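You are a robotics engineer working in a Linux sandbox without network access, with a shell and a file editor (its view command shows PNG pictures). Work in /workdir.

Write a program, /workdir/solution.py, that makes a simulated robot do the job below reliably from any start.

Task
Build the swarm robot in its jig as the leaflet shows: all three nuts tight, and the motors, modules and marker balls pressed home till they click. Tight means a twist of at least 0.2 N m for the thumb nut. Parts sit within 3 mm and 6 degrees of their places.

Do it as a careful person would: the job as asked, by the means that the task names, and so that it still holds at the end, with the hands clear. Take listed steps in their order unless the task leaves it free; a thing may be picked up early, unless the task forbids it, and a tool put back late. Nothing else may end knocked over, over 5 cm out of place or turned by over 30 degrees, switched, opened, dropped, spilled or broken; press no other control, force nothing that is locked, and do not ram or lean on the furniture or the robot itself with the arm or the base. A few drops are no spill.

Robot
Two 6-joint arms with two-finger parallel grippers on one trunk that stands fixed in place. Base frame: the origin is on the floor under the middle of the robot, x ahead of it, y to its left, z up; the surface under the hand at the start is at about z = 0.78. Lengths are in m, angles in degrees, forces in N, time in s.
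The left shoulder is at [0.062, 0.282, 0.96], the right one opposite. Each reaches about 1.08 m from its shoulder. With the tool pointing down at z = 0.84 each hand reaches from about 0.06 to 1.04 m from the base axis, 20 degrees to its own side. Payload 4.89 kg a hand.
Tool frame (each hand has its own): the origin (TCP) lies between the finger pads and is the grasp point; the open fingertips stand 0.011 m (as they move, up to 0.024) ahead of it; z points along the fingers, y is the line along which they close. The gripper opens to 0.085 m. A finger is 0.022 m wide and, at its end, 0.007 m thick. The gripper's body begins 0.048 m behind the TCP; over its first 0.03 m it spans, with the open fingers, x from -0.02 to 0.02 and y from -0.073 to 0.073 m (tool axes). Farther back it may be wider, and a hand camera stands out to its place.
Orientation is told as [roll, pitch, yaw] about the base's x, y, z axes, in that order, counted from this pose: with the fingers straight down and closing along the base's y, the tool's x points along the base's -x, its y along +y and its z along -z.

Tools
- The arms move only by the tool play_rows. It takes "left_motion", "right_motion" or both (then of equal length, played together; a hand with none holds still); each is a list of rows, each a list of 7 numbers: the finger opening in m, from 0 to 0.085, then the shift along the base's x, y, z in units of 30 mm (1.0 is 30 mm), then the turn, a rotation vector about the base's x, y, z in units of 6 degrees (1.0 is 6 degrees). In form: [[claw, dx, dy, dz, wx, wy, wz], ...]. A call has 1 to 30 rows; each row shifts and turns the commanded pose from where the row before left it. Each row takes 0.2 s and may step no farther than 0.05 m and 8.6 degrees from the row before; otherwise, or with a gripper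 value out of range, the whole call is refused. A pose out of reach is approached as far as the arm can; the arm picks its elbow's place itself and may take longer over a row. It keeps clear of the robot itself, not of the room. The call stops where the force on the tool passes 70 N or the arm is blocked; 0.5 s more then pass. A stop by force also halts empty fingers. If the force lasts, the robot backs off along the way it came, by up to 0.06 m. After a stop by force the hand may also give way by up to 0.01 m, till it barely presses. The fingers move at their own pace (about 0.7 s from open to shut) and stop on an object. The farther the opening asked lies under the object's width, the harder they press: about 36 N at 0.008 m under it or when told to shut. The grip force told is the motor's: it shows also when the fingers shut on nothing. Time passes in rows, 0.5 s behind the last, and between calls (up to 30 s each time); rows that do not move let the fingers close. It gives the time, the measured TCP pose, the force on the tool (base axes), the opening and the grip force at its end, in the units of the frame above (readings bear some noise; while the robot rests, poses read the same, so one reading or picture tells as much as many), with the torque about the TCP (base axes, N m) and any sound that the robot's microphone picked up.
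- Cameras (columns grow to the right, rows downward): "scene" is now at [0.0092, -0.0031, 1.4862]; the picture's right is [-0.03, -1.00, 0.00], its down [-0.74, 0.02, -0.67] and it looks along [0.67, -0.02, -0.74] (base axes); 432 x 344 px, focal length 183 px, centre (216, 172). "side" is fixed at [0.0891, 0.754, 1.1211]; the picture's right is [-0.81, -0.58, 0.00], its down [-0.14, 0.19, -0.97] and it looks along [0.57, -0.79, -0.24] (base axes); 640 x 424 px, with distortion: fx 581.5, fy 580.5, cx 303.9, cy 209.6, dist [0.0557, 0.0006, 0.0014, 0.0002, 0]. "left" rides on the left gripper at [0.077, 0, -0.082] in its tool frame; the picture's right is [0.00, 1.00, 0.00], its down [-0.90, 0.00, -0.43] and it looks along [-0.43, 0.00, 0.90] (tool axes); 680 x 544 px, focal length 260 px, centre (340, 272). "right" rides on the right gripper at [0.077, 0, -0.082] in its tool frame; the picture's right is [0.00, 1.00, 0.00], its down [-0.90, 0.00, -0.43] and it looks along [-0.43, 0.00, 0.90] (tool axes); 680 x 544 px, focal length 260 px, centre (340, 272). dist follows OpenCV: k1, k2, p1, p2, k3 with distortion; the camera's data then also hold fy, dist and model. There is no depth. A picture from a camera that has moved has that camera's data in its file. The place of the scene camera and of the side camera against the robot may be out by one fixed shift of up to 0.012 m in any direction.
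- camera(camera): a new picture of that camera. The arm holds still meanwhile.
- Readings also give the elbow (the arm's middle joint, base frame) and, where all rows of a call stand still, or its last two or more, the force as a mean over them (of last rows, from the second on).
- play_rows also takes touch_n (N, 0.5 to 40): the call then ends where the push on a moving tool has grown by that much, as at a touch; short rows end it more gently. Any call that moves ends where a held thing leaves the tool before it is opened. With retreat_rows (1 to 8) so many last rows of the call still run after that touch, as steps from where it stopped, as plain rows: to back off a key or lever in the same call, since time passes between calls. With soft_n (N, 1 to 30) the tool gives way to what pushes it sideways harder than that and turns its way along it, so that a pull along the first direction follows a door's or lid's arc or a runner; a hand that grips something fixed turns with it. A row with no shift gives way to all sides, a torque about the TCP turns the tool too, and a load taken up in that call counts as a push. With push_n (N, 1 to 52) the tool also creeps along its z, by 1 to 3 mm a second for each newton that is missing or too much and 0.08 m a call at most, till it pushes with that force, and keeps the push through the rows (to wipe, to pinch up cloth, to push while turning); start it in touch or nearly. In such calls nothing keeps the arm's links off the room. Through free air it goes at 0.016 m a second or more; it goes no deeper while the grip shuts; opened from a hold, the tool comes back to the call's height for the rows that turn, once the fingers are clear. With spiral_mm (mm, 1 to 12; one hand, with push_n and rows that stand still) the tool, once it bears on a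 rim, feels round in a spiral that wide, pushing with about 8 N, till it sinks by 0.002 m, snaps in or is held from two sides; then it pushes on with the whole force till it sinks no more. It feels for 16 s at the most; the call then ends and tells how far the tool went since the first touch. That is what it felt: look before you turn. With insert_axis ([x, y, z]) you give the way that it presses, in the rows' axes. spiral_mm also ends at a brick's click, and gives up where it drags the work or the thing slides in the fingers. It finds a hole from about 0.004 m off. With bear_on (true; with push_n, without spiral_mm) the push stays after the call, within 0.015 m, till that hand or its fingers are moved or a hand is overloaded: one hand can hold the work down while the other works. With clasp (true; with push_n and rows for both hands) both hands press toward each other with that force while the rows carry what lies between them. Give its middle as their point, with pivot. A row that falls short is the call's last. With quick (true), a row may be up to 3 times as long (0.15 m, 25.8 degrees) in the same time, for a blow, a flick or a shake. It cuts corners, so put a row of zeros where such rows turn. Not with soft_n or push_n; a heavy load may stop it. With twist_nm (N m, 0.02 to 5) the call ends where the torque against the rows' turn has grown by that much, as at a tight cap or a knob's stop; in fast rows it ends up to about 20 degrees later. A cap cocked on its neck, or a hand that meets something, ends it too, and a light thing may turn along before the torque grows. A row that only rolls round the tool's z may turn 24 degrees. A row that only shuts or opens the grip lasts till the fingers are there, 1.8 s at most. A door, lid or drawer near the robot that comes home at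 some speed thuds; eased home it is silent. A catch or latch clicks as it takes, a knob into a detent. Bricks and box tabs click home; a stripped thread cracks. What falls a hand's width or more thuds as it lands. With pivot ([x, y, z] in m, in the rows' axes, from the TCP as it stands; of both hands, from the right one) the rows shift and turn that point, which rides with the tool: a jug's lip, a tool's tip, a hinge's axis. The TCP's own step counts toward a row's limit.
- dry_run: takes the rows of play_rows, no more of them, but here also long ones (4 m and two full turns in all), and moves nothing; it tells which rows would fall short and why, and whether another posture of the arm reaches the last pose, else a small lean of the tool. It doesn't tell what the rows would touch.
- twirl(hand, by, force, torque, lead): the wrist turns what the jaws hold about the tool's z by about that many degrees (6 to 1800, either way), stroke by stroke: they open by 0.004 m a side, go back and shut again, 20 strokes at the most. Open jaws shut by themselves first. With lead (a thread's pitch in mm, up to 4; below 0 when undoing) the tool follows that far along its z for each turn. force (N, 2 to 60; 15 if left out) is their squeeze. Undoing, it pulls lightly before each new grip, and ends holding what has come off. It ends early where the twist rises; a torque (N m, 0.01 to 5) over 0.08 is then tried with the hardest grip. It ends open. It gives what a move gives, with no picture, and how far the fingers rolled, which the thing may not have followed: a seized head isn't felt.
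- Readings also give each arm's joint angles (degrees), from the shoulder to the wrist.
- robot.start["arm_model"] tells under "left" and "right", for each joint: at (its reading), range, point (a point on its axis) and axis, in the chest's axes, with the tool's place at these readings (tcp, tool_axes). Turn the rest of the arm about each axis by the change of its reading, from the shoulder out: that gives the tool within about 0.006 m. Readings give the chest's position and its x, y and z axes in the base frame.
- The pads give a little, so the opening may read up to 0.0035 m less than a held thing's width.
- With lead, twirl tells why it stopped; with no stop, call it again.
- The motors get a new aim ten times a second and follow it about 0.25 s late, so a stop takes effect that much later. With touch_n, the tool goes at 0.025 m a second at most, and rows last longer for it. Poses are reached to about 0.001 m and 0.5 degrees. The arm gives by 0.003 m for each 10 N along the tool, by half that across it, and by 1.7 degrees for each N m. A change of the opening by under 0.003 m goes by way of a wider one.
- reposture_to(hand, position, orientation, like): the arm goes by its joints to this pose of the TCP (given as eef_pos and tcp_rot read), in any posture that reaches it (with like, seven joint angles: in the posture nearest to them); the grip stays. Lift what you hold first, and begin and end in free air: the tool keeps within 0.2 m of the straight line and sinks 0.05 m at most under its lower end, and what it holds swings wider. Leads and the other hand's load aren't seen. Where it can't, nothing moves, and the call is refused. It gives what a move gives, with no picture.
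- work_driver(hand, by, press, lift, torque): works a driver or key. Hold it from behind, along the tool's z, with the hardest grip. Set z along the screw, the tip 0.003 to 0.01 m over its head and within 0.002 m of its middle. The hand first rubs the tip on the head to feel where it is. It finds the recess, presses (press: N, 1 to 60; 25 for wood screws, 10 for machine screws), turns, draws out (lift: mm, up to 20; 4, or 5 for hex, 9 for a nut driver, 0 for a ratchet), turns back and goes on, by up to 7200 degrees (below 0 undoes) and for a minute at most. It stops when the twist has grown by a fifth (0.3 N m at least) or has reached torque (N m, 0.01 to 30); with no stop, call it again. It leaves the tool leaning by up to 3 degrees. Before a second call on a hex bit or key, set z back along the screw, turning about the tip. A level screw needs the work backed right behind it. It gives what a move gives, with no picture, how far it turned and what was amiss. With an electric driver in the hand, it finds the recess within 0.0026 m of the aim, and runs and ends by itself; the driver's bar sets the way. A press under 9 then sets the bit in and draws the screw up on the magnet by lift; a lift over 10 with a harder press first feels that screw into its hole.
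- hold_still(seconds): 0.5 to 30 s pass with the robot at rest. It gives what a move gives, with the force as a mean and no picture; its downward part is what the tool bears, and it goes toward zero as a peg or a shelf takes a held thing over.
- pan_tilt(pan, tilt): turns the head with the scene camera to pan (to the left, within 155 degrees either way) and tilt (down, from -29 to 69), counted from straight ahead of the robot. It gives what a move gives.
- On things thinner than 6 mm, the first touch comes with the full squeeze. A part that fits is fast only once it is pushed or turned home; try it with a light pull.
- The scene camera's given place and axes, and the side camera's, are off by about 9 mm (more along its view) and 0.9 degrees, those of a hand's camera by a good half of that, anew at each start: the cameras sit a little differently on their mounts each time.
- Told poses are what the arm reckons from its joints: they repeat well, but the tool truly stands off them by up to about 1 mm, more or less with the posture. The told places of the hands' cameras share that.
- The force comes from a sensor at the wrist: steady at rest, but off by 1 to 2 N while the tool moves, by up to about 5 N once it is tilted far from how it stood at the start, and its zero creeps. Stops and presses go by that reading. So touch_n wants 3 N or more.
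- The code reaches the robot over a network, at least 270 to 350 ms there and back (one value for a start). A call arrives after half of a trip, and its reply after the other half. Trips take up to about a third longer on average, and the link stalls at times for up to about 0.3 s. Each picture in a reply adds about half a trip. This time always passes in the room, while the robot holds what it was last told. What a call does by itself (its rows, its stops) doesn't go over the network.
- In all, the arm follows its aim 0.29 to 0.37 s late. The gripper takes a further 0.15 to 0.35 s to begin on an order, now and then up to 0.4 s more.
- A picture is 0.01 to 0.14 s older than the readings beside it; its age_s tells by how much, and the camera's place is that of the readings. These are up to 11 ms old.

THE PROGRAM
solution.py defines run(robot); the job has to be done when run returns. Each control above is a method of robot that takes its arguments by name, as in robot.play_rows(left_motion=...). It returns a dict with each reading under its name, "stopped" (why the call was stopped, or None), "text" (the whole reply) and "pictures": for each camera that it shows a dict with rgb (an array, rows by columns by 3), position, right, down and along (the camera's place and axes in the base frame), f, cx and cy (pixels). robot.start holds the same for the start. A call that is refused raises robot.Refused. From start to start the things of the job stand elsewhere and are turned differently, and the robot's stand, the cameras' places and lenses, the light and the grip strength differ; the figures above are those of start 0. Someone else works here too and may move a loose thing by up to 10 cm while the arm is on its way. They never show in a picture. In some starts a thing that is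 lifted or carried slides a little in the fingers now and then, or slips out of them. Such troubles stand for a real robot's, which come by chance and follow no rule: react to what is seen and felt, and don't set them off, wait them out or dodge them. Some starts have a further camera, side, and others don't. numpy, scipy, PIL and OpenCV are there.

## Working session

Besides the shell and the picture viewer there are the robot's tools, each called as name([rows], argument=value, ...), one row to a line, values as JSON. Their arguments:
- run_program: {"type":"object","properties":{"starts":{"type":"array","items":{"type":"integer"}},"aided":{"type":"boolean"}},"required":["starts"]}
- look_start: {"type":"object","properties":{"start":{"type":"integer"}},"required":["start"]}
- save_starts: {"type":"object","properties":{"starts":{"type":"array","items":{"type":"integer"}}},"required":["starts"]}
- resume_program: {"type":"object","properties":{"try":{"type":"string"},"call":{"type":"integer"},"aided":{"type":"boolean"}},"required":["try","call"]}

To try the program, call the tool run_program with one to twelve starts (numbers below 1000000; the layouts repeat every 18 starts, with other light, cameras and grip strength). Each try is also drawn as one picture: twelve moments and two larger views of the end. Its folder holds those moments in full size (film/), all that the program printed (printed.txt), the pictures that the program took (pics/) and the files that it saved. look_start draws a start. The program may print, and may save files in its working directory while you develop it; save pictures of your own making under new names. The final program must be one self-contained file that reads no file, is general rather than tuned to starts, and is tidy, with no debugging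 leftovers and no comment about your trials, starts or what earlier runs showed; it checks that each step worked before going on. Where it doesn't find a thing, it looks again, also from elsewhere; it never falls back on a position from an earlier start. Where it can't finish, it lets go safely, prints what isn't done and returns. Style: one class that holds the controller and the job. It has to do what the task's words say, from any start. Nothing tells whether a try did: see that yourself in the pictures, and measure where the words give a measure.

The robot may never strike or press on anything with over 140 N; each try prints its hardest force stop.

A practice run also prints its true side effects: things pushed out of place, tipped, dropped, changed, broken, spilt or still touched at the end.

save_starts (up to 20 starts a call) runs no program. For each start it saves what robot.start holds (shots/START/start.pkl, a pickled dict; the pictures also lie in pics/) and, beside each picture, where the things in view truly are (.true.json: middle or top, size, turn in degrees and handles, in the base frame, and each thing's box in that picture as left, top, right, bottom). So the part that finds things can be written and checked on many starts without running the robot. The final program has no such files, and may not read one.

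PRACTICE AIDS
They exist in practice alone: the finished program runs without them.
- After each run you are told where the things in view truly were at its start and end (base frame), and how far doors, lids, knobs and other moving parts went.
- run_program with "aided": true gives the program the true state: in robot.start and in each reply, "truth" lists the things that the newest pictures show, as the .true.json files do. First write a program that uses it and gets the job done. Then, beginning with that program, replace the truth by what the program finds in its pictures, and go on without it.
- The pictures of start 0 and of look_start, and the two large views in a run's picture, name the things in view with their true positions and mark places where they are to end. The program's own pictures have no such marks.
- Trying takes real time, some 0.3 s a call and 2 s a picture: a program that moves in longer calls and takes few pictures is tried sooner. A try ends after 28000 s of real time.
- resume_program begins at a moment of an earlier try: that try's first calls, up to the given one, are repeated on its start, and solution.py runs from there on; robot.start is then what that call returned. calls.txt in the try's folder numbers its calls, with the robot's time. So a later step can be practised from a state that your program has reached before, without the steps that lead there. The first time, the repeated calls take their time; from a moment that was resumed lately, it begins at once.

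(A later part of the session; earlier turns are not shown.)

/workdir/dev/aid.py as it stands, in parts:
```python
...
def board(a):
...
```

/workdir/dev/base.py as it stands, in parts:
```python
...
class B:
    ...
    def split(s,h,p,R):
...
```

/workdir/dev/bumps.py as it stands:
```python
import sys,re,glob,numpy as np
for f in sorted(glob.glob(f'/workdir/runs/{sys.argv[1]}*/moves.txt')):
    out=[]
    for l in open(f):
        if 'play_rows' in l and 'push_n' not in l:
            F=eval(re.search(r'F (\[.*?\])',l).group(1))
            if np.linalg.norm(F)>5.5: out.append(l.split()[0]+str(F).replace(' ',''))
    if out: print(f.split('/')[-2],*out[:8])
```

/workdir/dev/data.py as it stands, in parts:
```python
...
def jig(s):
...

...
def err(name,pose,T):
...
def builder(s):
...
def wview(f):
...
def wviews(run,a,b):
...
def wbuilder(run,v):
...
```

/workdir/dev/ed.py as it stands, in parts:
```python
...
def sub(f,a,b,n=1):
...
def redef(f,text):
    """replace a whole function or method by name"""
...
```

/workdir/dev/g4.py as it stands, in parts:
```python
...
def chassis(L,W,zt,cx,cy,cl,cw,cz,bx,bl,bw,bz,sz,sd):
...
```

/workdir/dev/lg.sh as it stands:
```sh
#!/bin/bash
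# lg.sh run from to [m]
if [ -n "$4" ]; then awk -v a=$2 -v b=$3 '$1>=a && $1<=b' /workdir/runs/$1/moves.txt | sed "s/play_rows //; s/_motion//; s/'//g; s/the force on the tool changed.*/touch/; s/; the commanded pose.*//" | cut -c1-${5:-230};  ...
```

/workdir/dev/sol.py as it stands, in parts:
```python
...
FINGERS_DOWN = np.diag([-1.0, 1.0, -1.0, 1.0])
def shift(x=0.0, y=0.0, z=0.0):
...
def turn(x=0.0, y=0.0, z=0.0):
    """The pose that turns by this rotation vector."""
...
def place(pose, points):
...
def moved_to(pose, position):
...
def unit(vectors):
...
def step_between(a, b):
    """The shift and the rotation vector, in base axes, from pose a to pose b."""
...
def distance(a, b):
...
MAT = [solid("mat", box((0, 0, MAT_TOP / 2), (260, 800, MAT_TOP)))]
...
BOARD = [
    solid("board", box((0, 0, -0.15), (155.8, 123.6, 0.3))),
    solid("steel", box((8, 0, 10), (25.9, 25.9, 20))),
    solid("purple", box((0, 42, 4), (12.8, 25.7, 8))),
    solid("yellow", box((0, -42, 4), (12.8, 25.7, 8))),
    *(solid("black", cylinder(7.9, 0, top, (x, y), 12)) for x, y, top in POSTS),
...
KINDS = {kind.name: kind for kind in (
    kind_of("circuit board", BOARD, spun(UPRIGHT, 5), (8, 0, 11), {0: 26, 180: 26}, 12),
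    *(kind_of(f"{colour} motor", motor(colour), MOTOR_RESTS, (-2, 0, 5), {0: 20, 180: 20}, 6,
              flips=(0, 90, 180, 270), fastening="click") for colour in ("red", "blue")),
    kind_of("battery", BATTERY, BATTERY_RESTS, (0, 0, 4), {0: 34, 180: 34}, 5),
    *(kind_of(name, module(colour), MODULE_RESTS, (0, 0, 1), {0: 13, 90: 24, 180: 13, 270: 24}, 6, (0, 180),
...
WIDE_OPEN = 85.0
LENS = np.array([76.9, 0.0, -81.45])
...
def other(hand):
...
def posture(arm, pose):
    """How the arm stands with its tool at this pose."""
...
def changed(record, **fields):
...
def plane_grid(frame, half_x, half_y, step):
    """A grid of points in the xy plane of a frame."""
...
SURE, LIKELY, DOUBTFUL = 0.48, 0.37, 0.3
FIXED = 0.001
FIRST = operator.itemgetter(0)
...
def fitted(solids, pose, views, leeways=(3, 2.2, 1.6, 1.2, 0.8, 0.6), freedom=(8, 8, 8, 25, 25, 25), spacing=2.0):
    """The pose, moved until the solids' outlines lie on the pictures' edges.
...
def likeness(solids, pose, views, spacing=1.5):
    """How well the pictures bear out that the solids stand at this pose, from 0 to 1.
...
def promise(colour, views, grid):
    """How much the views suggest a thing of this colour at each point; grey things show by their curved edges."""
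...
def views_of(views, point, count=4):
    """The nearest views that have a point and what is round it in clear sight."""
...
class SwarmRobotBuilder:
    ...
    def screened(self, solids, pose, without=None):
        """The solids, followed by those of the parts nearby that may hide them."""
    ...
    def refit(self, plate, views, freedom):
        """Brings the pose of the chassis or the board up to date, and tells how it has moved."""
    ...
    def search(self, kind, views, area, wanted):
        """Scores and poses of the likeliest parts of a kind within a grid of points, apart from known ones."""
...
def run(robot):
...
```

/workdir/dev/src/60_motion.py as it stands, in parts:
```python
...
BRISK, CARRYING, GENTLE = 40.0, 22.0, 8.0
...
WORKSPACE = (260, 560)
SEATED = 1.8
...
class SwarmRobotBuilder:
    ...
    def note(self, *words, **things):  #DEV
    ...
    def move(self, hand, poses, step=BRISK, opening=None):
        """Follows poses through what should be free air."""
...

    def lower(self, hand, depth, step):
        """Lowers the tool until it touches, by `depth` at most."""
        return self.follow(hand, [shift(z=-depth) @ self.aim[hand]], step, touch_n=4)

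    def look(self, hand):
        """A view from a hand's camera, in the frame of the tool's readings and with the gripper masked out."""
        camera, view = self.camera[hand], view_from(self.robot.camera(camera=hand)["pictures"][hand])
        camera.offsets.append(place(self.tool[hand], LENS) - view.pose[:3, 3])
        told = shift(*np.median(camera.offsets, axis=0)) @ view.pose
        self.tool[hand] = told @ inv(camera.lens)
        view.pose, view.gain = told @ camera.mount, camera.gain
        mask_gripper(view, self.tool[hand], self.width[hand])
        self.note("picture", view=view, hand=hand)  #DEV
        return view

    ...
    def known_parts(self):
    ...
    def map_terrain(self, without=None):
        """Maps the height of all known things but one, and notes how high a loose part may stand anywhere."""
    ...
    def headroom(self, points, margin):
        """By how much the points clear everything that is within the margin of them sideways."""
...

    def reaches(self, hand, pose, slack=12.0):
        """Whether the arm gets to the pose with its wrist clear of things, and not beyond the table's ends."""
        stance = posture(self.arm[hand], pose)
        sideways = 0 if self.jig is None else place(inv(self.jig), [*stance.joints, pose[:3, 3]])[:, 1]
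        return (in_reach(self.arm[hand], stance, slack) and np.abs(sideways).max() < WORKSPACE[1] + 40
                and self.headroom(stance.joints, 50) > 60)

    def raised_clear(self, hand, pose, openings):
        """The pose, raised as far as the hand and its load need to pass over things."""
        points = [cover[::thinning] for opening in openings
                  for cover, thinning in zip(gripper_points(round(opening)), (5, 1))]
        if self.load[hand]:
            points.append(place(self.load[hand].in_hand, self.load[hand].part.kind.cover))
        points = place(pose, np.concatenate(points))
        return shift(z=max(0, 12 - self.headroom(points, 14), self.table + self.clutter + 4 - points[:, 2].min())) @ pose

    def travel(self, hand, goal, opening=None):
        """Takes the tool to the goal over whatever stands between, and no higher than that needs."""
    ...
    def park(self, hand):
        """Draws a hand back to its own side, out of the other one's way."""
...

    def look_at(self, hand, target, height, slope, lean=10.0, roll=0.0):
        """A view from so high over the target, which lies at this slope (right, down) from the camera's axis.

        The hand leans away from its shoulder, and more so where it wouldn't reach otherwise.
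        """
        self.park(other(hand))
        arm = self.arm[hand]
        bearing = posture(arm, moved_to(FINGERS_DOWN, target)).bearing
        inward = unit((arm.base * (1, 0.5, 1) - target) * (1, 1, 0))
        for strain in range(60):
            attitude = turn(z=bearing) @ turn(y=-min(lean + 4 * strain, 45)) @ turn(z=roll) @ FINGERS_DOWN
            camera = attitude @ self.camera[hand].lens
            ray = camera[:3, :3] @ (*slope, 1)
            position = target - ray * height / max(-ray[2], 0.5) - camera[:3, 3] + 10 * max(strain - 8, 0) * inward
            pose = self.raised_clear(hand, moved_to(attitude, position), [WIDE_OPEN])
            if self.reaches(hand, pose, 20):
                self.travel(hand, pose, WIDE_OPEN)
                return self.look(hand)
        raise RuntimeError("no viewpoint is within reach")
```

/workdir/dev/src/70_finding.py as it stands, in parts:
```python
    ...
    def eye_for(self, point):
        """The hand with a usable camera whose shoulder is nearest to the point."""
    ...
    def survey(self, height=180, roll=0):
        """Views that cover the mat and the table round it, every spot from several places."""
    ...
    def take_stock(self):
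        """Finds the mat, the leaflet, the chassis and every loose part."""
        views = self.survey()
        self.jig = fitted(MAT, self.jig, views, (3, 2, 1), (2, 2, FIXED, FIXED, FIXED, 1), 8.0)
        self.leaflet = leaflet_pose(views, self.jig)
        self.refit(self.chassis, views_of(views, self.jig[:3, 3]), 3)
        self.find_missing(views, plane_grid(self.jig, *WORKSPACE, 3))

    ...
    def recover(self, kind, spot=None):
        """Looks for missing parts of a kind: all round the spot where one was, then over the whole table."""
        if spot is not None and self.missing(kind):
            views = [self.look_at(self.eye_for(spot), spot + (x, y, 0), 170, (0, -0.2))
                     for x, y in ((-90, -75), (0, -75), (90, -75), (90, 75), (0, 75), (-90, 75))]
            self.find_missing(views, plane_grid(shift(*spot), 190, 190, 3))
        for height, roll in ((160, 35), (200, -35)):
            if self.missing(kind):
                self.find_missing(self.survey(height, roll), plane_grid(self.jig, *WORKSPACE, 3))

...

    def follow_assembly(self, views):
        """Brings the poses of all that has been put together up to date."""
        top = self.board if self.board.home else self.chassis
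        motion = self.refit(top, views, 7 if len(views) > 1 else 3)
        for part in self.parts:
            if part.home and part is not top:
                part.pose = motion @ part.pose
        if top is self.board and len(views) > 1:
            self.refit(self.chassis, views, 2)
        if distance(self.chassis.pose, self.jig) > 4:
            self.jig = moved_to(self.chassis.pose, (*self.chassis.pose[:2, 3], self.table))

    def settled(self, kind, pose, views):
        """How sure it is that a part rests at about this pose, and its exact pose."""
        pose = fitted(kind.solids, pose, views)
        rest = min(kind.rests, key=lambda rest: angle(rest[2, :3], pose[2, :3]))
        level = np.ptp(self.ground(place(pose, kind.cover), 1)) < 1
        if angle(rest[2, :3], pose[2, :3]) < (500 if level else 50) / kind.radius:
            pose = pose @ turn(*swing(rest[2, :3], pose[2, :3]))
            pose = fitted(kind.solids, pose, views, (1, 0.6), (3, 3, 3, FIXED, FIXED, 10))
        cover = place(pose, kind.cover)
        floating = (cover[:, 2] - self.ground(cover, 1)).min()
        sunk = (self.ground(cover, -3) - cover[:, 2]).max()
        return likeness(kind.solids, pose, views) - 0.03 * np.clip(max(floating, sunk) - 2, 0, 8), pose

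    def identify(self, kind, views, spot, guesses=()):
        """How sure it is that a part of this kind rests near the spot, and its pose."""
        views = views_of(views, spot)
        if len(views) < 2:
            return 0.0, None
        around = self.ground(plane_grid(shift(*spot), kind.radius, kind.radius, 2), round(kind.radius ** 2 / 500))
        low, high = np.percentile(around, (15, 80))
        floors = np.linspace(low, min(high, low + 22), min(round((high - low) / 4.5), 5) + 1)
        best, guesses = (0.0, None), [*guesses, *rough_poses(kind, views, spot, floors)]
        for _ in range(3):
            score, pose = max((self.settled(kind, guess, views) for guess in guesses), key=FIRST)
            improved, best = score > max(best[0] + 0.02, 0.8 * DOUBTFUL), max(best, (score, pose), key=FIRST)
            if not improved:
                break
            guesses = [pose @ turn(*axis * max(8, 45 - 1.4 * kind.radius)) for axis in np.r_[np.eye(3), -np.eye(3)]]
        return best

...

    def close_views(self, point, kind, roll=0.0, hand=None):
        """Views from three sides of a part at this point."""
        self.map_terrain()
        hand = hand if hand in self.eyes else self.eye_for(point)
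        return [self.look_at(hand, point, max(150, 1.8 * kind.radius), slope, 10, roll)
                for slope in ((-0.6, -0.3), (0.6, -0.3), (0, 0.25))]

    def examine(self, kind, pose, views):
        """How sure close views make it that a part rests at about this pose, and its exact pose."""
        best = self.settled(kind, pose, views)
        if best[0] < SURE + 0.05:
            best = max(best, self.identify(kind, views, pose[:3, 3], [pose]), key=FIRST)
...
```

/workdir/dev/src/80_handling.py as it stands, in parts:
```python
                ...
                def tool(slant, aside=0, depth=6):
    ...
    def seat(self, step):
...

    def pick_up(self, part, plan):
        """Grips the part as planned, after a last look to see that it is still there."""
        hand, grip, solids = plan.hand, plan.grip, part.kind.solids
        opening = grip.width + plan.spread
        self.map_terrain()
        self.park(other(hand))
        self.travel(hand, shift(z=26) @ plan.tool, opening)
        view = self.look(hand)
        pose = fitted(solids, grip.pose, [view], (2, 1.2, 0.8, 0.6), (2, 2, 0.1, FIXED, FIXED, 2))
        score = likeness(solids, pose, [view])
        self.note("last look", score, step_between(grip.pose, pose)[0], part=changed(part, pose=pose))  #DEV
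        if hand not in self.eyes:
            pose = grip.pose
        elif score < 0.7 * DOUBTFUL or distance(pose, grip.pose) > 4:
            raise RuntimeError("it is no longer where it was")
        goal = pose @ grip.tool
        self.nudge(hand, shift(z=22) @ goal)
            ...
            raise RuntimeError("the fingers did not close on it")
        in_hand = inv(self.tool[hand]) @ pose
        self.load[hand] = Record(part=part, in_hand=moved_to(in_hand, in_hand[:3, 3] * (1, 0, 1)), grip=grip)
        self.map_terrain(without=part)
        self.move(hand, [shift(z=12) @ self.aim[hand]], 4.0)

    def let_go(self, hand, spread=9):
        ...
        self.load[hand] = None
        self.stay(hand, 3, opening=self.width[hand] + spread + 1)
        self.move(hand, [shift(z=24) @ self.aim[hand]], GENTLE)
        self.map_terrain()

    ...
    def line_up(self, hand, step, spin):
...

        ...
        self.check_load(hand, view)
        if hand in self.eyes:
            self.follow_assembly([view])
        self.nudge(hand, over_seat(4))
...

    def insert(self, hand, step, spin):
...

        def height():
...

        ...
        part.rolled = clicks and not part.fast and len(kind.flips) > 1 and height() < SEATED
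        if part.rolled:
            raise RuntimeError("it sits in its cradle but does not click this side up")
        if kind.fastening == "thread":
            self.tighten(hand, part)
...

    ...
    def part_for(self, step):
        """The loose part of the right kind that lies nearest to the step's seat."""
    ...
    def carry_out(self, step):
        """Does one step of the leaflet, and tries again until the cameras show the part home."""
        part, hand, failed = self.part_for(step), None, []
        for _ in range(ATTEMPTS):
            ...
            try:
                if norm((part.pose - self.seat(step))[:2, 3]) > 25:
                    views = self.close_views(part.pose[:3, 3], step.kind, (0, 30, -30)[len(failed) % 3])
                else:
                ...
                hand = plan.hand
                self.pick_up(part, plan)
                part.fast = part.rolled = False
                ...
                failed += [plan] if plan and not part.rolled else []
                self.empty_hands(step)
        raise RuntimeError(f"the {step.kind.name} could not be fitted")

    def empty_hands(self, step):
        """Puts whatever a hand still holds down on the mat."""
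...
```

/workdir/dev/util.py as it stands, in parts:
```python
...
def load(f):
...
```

```bash
cd /workdir/runs
L=../dev/lg.sh; $L 011_start0 136 172 | grep -v refit; $L 011_start20 118 200 | grep -v "refit\|height" | head -16;  $L 011_start20 440 476| grep -v "refit\|height"; echo; for k in "last look" "locate"; do grep -h "$k" 011*/log.txt | sed "s/.*$k //" | cut -d' ' -f1 | sort -n | head -50 | tr '\n' ' '; echo; done; grep -B1 "no longer" 011_start1[34]/log.txt; grep "in hand" 011*/log.txt | python3 -c "
import sys,re
for l in sys.stdin:
    m=re.search(r'err \((.*)\) tilt (\d+)/(\d+)',l)
    if not m: print('none',l.strip()[:40]); continue
    e=[float(x) for x in m.group(1).split()]
    if max(abs(e[0]),abs(e[1]),abs(e[2]+.6))>1.4 or 2<abs(int(m.group(2))-int(m.group(3)))<60: print(l.strip().replace('/log.txt',''))"
```

```text
144 locate 0.52 blue motor at (-60.3 143.2 24.2) err (-0.3 -0.3 -0.5) tilt 12/90
144 plan left cost 113.65 60.49 lean 46 roll -1 spread 16 DETOUR (-60.0 144.0 25.2)
146 last look 0.59 (-0.5 -0.1 -0.0) err (-0.8 -0.3 -0.5) tilt 12/90
149 gripped 9.90 (-0.1 0.2 -0.3)
153 in hand 0.02 (-0.1 0.0 -0.0 0.0 -0.0 -0.0) err (-12.7 -24.2 6.3) tilt 90/12
155 set down (-0.3 0.4 5.5)
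164 locate 0.16 blue motor at (-53.1 156.6 24.1) err (-5.5 -11.8 -0.6) tilt 12/12
164 stock 0.57 blue motor at (-47.6 168.1 24.1) err (-0.0 -0.3 -0.5) tilt 12/12
164 SETBACK it is not where it was
170 locate 0.57 blue motor at (-47.5 168.2 24.1) err (0.1 -0.1 -0.6) tilt 12/12
170 plan left cost 5.57 0.96 lean 12 roll -112 spread 16 0
172 last look 0.42 (-0.1 -0.3 0.0) err (-0.1 -0.4 -0.6) tilt 12/12
124 inspect [0.53 0.25] (-0.1 0.1 0.4) 0.15 err (0.4 0.1 -1.0) tilt 0/0
124 STEP battery t=233 cpu=39
130 locate 0.78 battery at (10.4 369.2 19.0) err (0.3 -0.2 -1.5) tilt 0/0
130 plan left cost 3.58 0.00 lean 0 roll -5 spread 16 0
132 last look 0.67 (-0.2 0.0 -0.0) err (0.1 -0.2 -1.5) tilt 0/0
135 gripped 34.00 (-0.3 0.0 0.2)
138 SETBACK it slipped out of the fingers
144 locate 0.17 battery at (28.9 177.2 19.4) err (3.0 -26.2 -1.1) tilt 0/0
144 stock 0.75 battery at (26.6 203.8 18.8) err (0.6 0.4 -1.8) tilt 0/0
144 SETBACK it is not where it was
150 locate 0.72 battery at (26.4 203.5 19.3) err (0.5 0.1 -1.3) tilt 0/0
150 plan left cost 17.03 9.00 lean 0 roll 51 spread 16 0
152 last look 0.63 (-0.2 -0.2 0.0) err (0.3 -0.1 -1.3) tilt 0/0
155 gripped 34.00 (-0.0 -0.1 0.4)
158 SETBACK it slipped out of the fingers
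164 locate 0.03 battery at (16.7 101.6 25.4) err (-12.1 -57.8 4.9) tilt 90/0
443 locate 0.03 sensor module at (48.2 -417.4 7.1) err (68.8 27.2 -5.2) tilt 95/90
443 stock 0.55 sensor module at (-21.3 -444.6 11.4) err (0.2 -0.2 -1.1) tilt 90/90
443 SETBACK it is not where it was
449 locate 0.54 sensor module at (-21.5 -444.4 11.3) err (0.0 -0.0 -1.2) tilt 90/90
449 plan right cost 185.51 140.00 lean 0 roll -98 spread 16 DETOUR (-84.0 -252.0 20.9)
452 last look 0.17 (-0.6 -0.7 0.0) err (-0.6 -0.7 -1.2) tilt 90/90
455 gripped 12.70 (0.0 -0.0 -0.3)
459 in hand 0.33 (-0.0 -0.1 -0.0 -0.0 0.0 -0.0) err (0.3 -0.3 -1.8) tilt 90/90
461 set down (-0.3 -0.3 -0.4)
471 locate 0.54 sensor module at (-84.4 -252.4 20.6) err (0.2 0.1 -1.0) tilt 90/90
471 plan right cost 100.44 55.75 lean 45 roll -7 spread 16 DETOUR (-84.0 -216.0 26.0)
474 last look 0.05 (0.5 -0.2 0.0) err (0.6 -0.1 -1.0) tilt 90/90

0.00 0.02 0.05 0.05 0.09 0.09 0.09 0.11 0.11 0.13 0.15 0.17 0.17 0.18 0.18 0.20 0.21 0.21 0.30 0.33 0.36 0.36 0.37 0.37 0.38 0.39 0.39 0.40 0.40 0.41 0.41 0.41 0.41 0.42 0.42 0.43 0.43 0.44 0.44 0.44 0.45 0.45 0.45 0.45 0.46 0.46 0.47 0.48 0.48 0.49 
   0.01 0.03 0.03 0.04 0.05 0.10 0.10 0.12 0.16 0.17 0.41 0.41 0.41 0.41 0.43 0.43 0.45 0.45 0.45 0.45 0.45 0.45 0.46 0.46 0.48 0.48 0.48 0.49 0.49 0.49 0.49 0.49 0.50 0.50 0.50 0.50 0.50 0.50 0.51 0.51 0.52 0.52 0.52 0.52 0.52 0.53 0.53 
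011_start13/log.txt-327 last look 0.00 (-0.0 -0.2 0.0) err (13.9 86.0 0.3) tilt 0/0
011_start13/log.txt:327 SETBACK it is no longer where it was
--
011_start14/log.txt-114 last look 0.20 (-0.5 -0.1 0.0) err (-0.7 0.4 -1.3) tilt 20/21
011_start14/log.txt:114 SETBACK it is no longer where it was
011_start0:153 in hand 0.02 (-0.1 0.0 -0.0 0.0 -0.0 -0.0) err (-12.7 -24.2 6.3) tilt 90/12
011_start0:463 in hand 0.10 (0.1 -0.0 0.0 0.0 0.0 -0.0) err (0.5 0.2 1.5) tilt 1/1
011_start12:484 in hand 0.35 (0.0 0.1 0.1 -0.0 -0.0 -0.0) err (0.6 -1.5 -0.4) tilt 0/1
011_start20:532 in hand 0.17 (0.0 -0.0 0.0 -0.0 0.0 0.0) err (1.9 2.8 -0.4) tilt 1/44
011_start4:382 in hand 0.27 (-0.1 -0.0 -0.1 0.0 -0.0 -0.0) err (-0.8 -1.6 -0.6) tilt 0/1
011_start5:120 in hand 0.02 (0.1 -0.0 0.0 0.0 -0.0 -0.0) err (0.4 -27.7 7.0) tilt 90/12
011_start5:405 in hand 0.38 (-0.0 0.0 -0.0 0.0 0.0 0.0) err (1.3 0.0 0.9) tilt 0/2
011_start5:486 in hand 0.19 (-0.0 -0.0 -0.0 0.0 0.0 0.0) err (2.6 -0.8 -0.5) tilt 1/23
011_start5:580 in hand 0.08 (0.0 0.0 0.0 -0.0 -0.0 -0.0) err (1.9 -7.2 1.4) tilt 90/66
011_start5:623 in hand 0.58 (0.0 -0.2 -0.0 0.0 0.0 -0.0) err (1.5 -0.2 0.7) tilt 0/2
011_start9:418 in hand 0.28 (-0.1 -0.1 -0.1 0.0 0.0 0.0) err (0.1 0.2 0.3) tilt 0/13
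```

```bash
cd /workdir/runs && L=../dev/lg.sh; $L 011_start9 405 431 | grep -v refit; $L 011_start9 410 423 m 125; grep -m1 "wrist lea" 010_start14/moves.txt | cut -c120-600; grep -h "refit" 011_start9/log.txt | head -0; grep -h "inspect" 011*/log.txt | sed 's/.*inspect \[//; s/\].*//' | awk '{print ($1>$2)?$1:$2}' | sort -n | head -14 | tr '\n' ' '; grep -c spiral 011*/moves.txt | tr '\n' ' '
```

```text
409 locate 0.55 marker ball at (-155.1 -157.8 17.1) err (-0.2 -0.4 0.8) tilt 0/0
409 plan right cost 1.80 0.00 lean 0 roll -5 spread 16 165
411 last look 0.37 (-0.5 0.2 -0.0) err (-0.7 -0.2 0.8) tilt 0/0
414 gripped 18.90 (0.2 -0.3 0.5)
418 in hand 0.28 (-0.1 -0.1 -0.1 0.0 0.0 0.0) err (0.1 0.2 0.3) tilt 0/13
419 height 7.64 
421 height -1.26 
430 inspect [0.46 0.25] (-0.1 -0.3 2.0) 0.07 err (-0.7 -0.3 0.6) tilt 0/0
410 817.8 {right: 7} [0.4752, -0.1785, 0.8288] [0.5, 0.1, 9.4] F [0.4, -0.1, 0.8] Tz 0.01 g 0.0352 0.0 
412 819.9 {right: 2} [0.4742, -0.1782, 0.8365] [0.0, 0.2, 9.4] F [0.8, -0.2, 0.7] Tz -0.01 g 0.0352 0.2 
413 822.4 {right: 7, touch_n: 4} [0.4745, -0.1784, 0.8151] [0.0, 0.2, 9.4] F [0.5, 0.0, 1.0] Tz 0.01 g 0.0352 0.0 
414 824.6 {right: 3} [0.4745, -0.1785, 0.815] [0.0, 0.2, 9.4] F [0.2, -0.2, 0.7] Tz 0.02 g 0.0189 26.5 
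415 826.3 {right: 3} [0.4744, -0.1783, 0.8266] [0.0, 0.2, 9.4] F [0.4, 0.0, 0.4] Tz 0.0 g 0.0189 26.4 
416 827.6 {right: 1} [0.4746, -0.1784, 0.8419] [0.0, 0.2, 9.4] F [0.5, 0.0, 0.5] Tz 0.0 g 0.0189 27.9 
417 833.1 {right: 22} [0.7001, -0.0199, 0.9114] [0.2, 0.0, 14.9] F [1.1, -0.3, 5.0] Tz 0.0 g 0.0189 26.8 
419 835.3 {right: 2} [0.6989, -0.0194, 0.9116] [0.3, 0.4, 14.9] F [0.9, 0.1, 0.7] Tz 0.01 g 0.0189 27.0 
420 836.9 {right: 6, touch_n: 4} [0.6991, -0.0195, 0.9114] [0.3, 0.4, 14.9] F [1.3, 0.3, 1.8] Tz 0.01 g 0.0189 26.8 {stopped:
421 839.0 {right: 5, push_n: 26} [0.6992, -0.0185, 0.9027] [0.3, 0.2, 14.9] F [0.6, 1.9, 10.6] Tz 0.01 g 0.0185 26.0 
422 842.0 {right: 3} [0.6991, -0.0184, 0.9032] [0.3, 0.2, 14.9] F [0.6, -0.2, 0.7] Tz 0.0 g 0.0292 0.0 
423 843.9 {right: 3} [0.6991, -0.019, 0.9207] [0.0, 0.6, 14.9] F [0.4, 0.0, 0.5] Tz 0.0 g 0.0292 0.0 
.0852 0.0 {'stopped': 'stopped in row 3 (right hand): the arm was blocked (hand on something outside); the commanded pose is now the measured one', 'the right wrist leant on something, up to 38 N': '', 'hardest press of base, trunk or arm so far': '32 N', 'stops so far': 1, 'stopped in row 3 (right hand)': 'the arm was blocked (hand on something outside); the commanded pose is now the measured one'}
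0.04 0.04 0.06 0.11 0.43 0.43 0.44 0.45 0.46 0.46 0.46 0.47 0.47 0.48 011_start0/moves.txt:0 011_start12/moves.txt:1 011_start13/moves.txt:2 011_start14/moves.txt:2 011_start15/moves.txt:0 011_start20/moves.txt:0 011_start4/moves.txt:3 011_start5/moves.txt:1 011_start9/moves.txt:1 
```

```bash
cd /workdir/dev && export OMP_NUM_THREADS=1 OPENBLAS_NUM_THREADS=1 && cat > t20.py <<'E'
from data import *
from multiprocessing import Pool
def one(run):
    out=run[9:]+': '; o2=[]
    L=[l.split() for l in open(f'/workdir/runs/{run}/log.txt')]
    for a,c in zip(L,L[1:]):
        if a[1]=='in' and c[1]=='refit':
            v=wview(f'/workdir/runs/{run}/w_{int(a[0]):04d}.pkl'); b=wbuilder(run,v); top=b.board if b.board.home else b.chassis; p0=top.pose
            b.refit(top,[v],3); out+='%.0f '%(100*likeness(b.screened(top.kind.solids,top.pose,top),top.pose,[v],3))
            top.pose=shift(*([0,9,0],[9,0,0])[len(o2)%2])@p0; b.refit(top,[v],3); o2.append(100*likeness(b.screened(top.kind.solids,top.pose,top),top.pose,[v],3))
    return out+' | shifted max %.0f mean %.0f'%(max(o2),np.mean(o2))
if __name__=='__main__':
  with Pool(2) as p:
    for r in p.imap(one,[os.path.basename(d) for d in sorted(glob.glob('/workdir/runs/011*'))]): print(r)
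E
python3 t20.py
```

```text
0: 69 59 68 74 69 70 64 0 63 71 60 67 3  | shifted max 38 mean 26
12: 54 65 72 67 71 64 0 64 65 65 64 57 55 63 74  | shifted max 39 mean 25
13: 58 58 68 72 69 63 0 61 61 61 65 67 60 34 63  | shifted max 38 mean 26
14: 71 69 72 70 70 66 0 67 66 63 62  | shifted max 36 mean 28
15: 72  | shifted max 35 mean 35multiprocessing.pool.RemoteTraceback: 
"""
Traceback (most recent call last):
  File "/workdir/dev/t20.py", line 7, in one
    if a[1]=='in' and c[1]=='refit':
       ~^^^
IndexError: list index out of range
"""

The above exception was the direct cause of the following exception:

Traceback (most recent call last):
  File "/workdir/dev/t20.py", line 14, in <module>
    for r in p.imap(one,[os.path.basename(d) for d in sorted(glob.glob('/workdir/runs/011*'))]): print(r)
             ~~~~~~^^^^^^^^^^^^^^^^^^^^^^^^^^^^^^^^^^^^^^^^^^^^^^^^^^^^^^^^^^^^^^^^^^^^^^^^^^^^
IndexError: list index out of range
```

```bash
cd /workdir/dev && export OMP_NUM_THREADS=1 OPENBLAS_NUM_THREADS=1 && python3 - <<'E'
from ed import *
f='60_motion.py'
sub(f,'''    def lower(self, hand, depth, step):''','''    def lift(self, hand, height):
        """Raises the tool. After a push the arm's aim lies deeper than the tool, so this may take more than one go."""
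        goal = shift(z=height) @ self.tool[hand]
        for _ in range(4):
            self.aim[hand] = self.tool[hand]
            self.move(hand, [goal, goal], GENTLE)
            if distance(self.tool[hand], goal) < 2:
                break

    def lower(self, hand, depth, step):''')
sub(f,'''        view.pose, view.gain = told @ camera.mount, camera.gain
''','''        if distance(self.tool[hand], self.aim[hand]) > 3:
            self.note("AIM OFF", step_between(self.aim[hand], self.tool[hand])[0])  #DEV
            self.aim[hand] = self.tool[hand]
        view.pose, view.gain = told @ camera.mount, camera.gain
''')
sub(f,"np.abs(sideways).max() < WORKSPACE[1] + 40","np.abs(sideways).max() < WORKSPACE[1] + 130")
sub(f,"and not beyond the table's ends","and not far beyond the table's ends")
sub(f,"12 - self.headroom(points, 14)","14 - self.headroom(points, 14)")
redef(f,'''
    def look_at(self, hand, target, height, slope, lean=10.0, roll=0.0):
        return self.look_from(hand, self.viewpoint(hand, target, height, slope, lean, roll))
''')
sub(f,'''    def look_at(self''','''    def viewpoint(self, hand, target, height, slope, lean, roll):
        """The tool's pose for a view from so high over the target, with it at this slope (right, down) in the picture.

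        The hand leans away from its shoulder; where it wouldn't reach, it leans more and stays farther back.
        """
        arm = self.arm[hand]
        bearing = posture(arm, moved_to(FINGERS_DOWN, target)).bearing
        inward = unit((arm.base * (1, 0.5, 1) + (400, 0, 0) - target) * (1, 1, 0))
        for strain in range(60):
            attitude = turn(z=bearing) @ turn(y=-min(lean + 4 * strain, 45)) @ turn(z=roll) @ FINGERS_DOWN
            camera = attitude @ self.camera[hand].lens
            ray = camera[:3, :3] @ (*slope, 1)
            position = target - ray * height / max(-ray[2], 0.5) - camera[:3, 3] + 10 * max(strain - 8, 0) * inward
            pose = self.raised_clear(hand, moved_to(attitude, position), [WIDE_OPEN])
            if self.reaches(hand, pose, 20):
                return pose
        return None

    def look_from(self, hand, viewpoint):
        if viewpoint is None:
            raise RuntimeError("no viewpoint is within reach")
        self.park(other(hand))
        self.travel(hand, viewpoint, WIDE_OPEN)
        return self.look(hand)

    def look_at(self''')
sub(f,'''    def reaches(self''','''    def in_sight(self, point, eye):
        """Whether nothing that is known stands between a point and the eye."""
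        return self.headroom(point + np.arange(35, 130, 4)[:, None] * unit(eye - point), -5) > 0

    def reaches(self''')
f='70_finding.py'
redef(f,'''
    def close_views(self, point, kind, roll=0.0, hand=None):
        """Views from three sides of a part at this point, past whatever stands round it."""
        self.map_terrain()
        hand = hand if hand in self.eyes else self.eye_for(point)
        choices = [[self.viewpoint(hand, point, max(150, 1.8 * kind.radius), slope, 10, roll + further)
                    for slope in ((-0.6, -0.3), (0.6, -0.3), (0, 0.25))] for further in (0, 70, -70, 130, -130)]
        best = max(choices, key=lambda poses: sum(-9 if pose is None else self.in_sight(point, place(pose, LENS))
                                                  for pose in poses))
        return [self.look_from(hand, pose) for pose in best]
''')
sub(f,'''        views = views_of(views, spot)
        if len(views) < 2:
            return 0.0, None''','''        views = views_of([view for view in views if self.in_sight(spot, view.pose[:3, 3])], spot)
        if len(views) < 2:
            return 0.0, shift(*spot)''')
sub(f,"best, guesses = (0.0, None), [*guesses","best, guesses = (0.0, shift(*spot)), [*guesses")
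sub(f,'''            views = [self.look_at(self.eye_for(spot), spot + (x, y, 0), 170, (0, -0.2))
                     for x, y in ((-90, -75), (0, -75), (90, -75), (90, 75), (0, 75), (-90, 75))]
''','''            views = [self.look_at(self.eye_for(spot), spot + (x, y, 0), 190, (0, -0.2), 10, roll)
                     for roll in (0, 150) for x, y in ((-80, -80), (80, -80), (80, 80), (-80, 80))]
''')
sub(f,"((160, 35), (200, -35))","((170, 140), (200, -50))")
redef(f,'''
    def refit(self, plate, guess, views, freedom):
        """How sure it is that the chassis or the board lies within so far of the guess, and its exact pose."""
        solids = self.screened(plate.kind.solids, plate.pose, plate)
        pose = fitted(solids, guess, views, [leeway for leeway in (6, 4, 2.5, 1.5, 1, 0.6) if leeway < freedom],
                      (freedom, freedom, 1, FIXED, FIXED, freedom / 2), 3.0)
        self.note("refit", likeness(solids, pose, views, 3.0), np.r_[step_between(plate.pose, pose)][[0, 1, 2, 5]], part=changed(plate, pose=pose))  #DEV
        return likeness(solids, pose, views, 3.0), pose
''')
redef(f,'''
    def follow_assembly(self, views):
        """Brings the poses of all that has been put together up to date, and the mat's if that has been moved."""
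        top = self.board if self.board.home else self.chassis
        score, pose = self.refit(top, top.pose, views, 7 if len(views) > 1 else 3)
        if score < SURE and len(views) > 1:
            plate = top.kind.solids[0]
            area = plane_grid(top.pose @ shift(*plate.points.mean(0)), 220, 220, 4)
            patch = cv2.blur(promise(plate.colour, views, area), (31, 39))
            spot = *area[np.unravel_index(patch.argmax(), patch.shape)][:2], top.pose[2, 3]
            score, pose = max((score, pose), *(self.refit(top, moved_to(turn(z=yaw) @ top.pose, spot), views, 10)
                                               for yaw in range(-20, 21, 10)), key=FIRST)
        if score < (LIKELY if len(views) > 1 else DOUBTFUL):
            raise RuntimeError("the jig is not where it was")
        motion = pose @ inv(top.pose)
        mat_moved = distance(motion @ self.chassis.pose, self.jig) > 4
        for part in self.known_parts():
            if part.home or mat_moved and (MAT[0].planes @ (*place(inv(self.jig), part.pose[:3, 3])[:2], 1, 1) < 0).all():
                part.pose = motion @ part.pose
        if mat_moved:
            self.jig = moved_to(self.chassis.pose, (*self.chassis.pose[:2, 3], self.table))
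        if top is self.board and len(views) > 1:
            _, self.chassis.pose = self.refit(self.chassis, self.chassis.pose, views, 2)
''')
sub(f,"self.refit(self.chassis, views_of(views, self.jig[:3, 3]), 3)","_, self.chassis.pose = self.refit(self.chassis, self.jig, views_of(views, self.jig[:3, 3]), 3)")
f='80_handling.py'
sub(f,"def pick_up(self, part, plan):","def pick_up(self, part, plan, failed):")
sub(f,'''        """Grips the part as planned, after a last look to see that it is still there."""''','''        """Grips the part as planned, after a last look to see that it is still there.

        That look counts for nothing where the camera is dazzled, or where it has wrongly missed the part before.
        """''')
sub(f,'''        if hand not in self.eyes:
            pose = grip.pose
        elif score < 0.7 * DOUBTFUL or distance(pose, grip.pose) > 4:
            raise RuntimeError("it is no longer where it was")
''','''        if score < 0.7 * DOUBTFUL or distance(pose, grip.pose) > 4 or hand not in self.eyes:
            pose = grip.pose
            if hand in self.eyes and all(distance(earlier.grip.pose, pose) > 2 for earlier in failed):
                raise RuntimeError("it is no longer where it was")
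''')
sub(f,'''        in_hand = inv(self.tool[hand]) @ pose
        self.load[hand] = Record(part=part, in_hand=moved_to(in_hand, in_hand[:3, 3] * (1, 0, 1)), grip=grip)
''','''        in_hand = inv(self.tool[hand]) @ pose
        in_hand[1, 3] = inv(grip.tool)[1, 3]
        self.load[hand] = Record(part=part, in_hand=in_hand, grip=grip)
''')
sub(f,"        self.move(hand, [shift(z=24) @ self.aim[hand]], GENTLE)\n","        self.lift(hand, 24)\n")
sub(f,"        if hand in self.eyes:\n            self.follow_assembly([view])","        if hand in self.eyes and step.kind.solids is not BOARD:\n            self.follow_assembly([view])")
sub(f,'''        if part.rolled:
            raise RuntimeError("it sits in its cradle but does not click this side up")
''','''        if part.rolled or height() > SEATED and not part.fast:
            self.lift(hand, kind.entry + 12)
            raise RuntimeError("it does not click this side up" if part.rolled else "it does not go in")
''')
sub(f,"self.pick_up(part, plan)","self.pick_up(part, plan, failed)")
sub(f,'''                if norm((part.pose - self.seat(step))[:2, 3]) > 25:
''','''                if shaken:
                    self.follow_assembly(self.close_views(place(self.chassis.pose, (0, 0, 50)), self.board.kind))
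                    shaken = False
                if norm((part.pose - self.seat(step))[:2, 3]) > 25:
''')
sub(f,"part, hand, failed = self.part_for(step), None, []","part, hand, failed, shaken = self.part_for(step), None, [], False")
sub(f,"                self.empty_hands(step)\n","                shaken = True\n                self.empty_hands(step)\n")
E
./build.sh; cat > t21.py <<'E'
from data import *
for run,a,c in (('011_start0',470,475),('011_start20',538,545)):
    V=wviews(run,a,c); b=wbuilder(run,V[0]); t=time.time()
    b.note=lambda *w,**k: print('  ',w[1].round(2),w[2])
    b.follow_assembly(V); print(len(V),err('circuit board',b.board.pose,V[-1].truth)[0],b.jig[:3,3],time.time()-t)
run='011_start15'; V=wviews(run,100,130); b=wbuilder(run,V[-1]); p=b.parts[2]; print([place(inv(b.jig),v.pose[:3,3]) for v in b.close_views(p.pose[:3,3],p.kind)])
run='011_start4'; V=wviews(run,780,791); b=wbuilder(run,V[-1]); print([place(inv(b.jig),v.pose[:3,3]) for v in b.close_views(np.array([776,4,798.]),KINDS['marker ball'])])
for s in (0,1,8,15):
    b=builder(s); b.leaflet=b.jig@shift(165)
    for a in ((180,0),(170,140),(200,-50)): V=b.survey(*a); P=np.array([place(inv(b.jig),v.pose[:3,3]) for v in V]); print(s,a,P.min(0).round(),P.max(0).round())
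E
python3 t21.py
```

```text
   0.24 [-3.91 -1.11  0.08 -0.56]
   0.09 [ -3.72  16.65   0.01 -20.05]
   0.18 [-3.26 16.96  0.44 -6.33]
   0.67 [-3.74 17.38 -0.1  -0.65]
   0.15 [-3.64 15.64  0.11  7.08]
   0.08 [-5.34 15.63  0.39 20.33]
   0.64 [ 0.54  0.02  0.05 -0.06]
3 [ 0.66  0.03 -0.79] [677.41  -3.37 780.2 ] 1.1787869930267334
   0.13 [-2.81 -0.85 -0.2   1.24]
   0.06 [ -3.94  45.08   0.1  -19.85]
   0.11 [-4.34 45.32  0.01 -8.24]
   0.64 [-3.62 44.85 -0.08  1.23]
   0.29 [-3.83 44.29  0.2   4.53]
   0.05 [-2.6  43.35  0.2  19.13]
   0.55 [-0.2   0.51  0.17 -0.15]
3 [-0.03  0.19 -1.33] [677.43 124.46 779.44] 1.194392442703247
[array([  47.25, -345.89,  166.14]), array([  41.48, -527.92,  166.14]), array([ -80.36, -432.95,  166.14])]
[array([131.11, -27.19, 232.29]), array([ 47.83, 128.6 , 202.47]), array([173.96,  88.79, 180.95])]
0 (180, 0) [-250. -386.  180.] [ 73. 390. 214.]
0 (170, 140) [-180. -427.  170.] [160. 374. 194.]
0 (200, -50) [-250. -348.  200.] [ 96. 431. 222.]
1 (180, 0) [-251. -382.  180.] [ 71. 396. 205.]
1 (170, 140) [-181. -427.  170.] [158. 373. 203.]
1 (200, -50) [-249. -345.  200.] [ 98. 437. 218.]
8 (180, 0) [-251. -403.  180.] [ 76. 375. 222.]
8 (170, 140) [-173. -427.  170.] [164. 378. 195.]
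8 (200, -50) [-251. -362.  200.] [ 86. 417. 218.]
15 (180, 0) [-251. -403.  180.] [ 76. 375. 222.]
15 (170, 140) [-173. -427.  170.] [164. 378. 195.]
15 (200, -50) [-251. -362.  200.] [ 85. 416. 218.]
```

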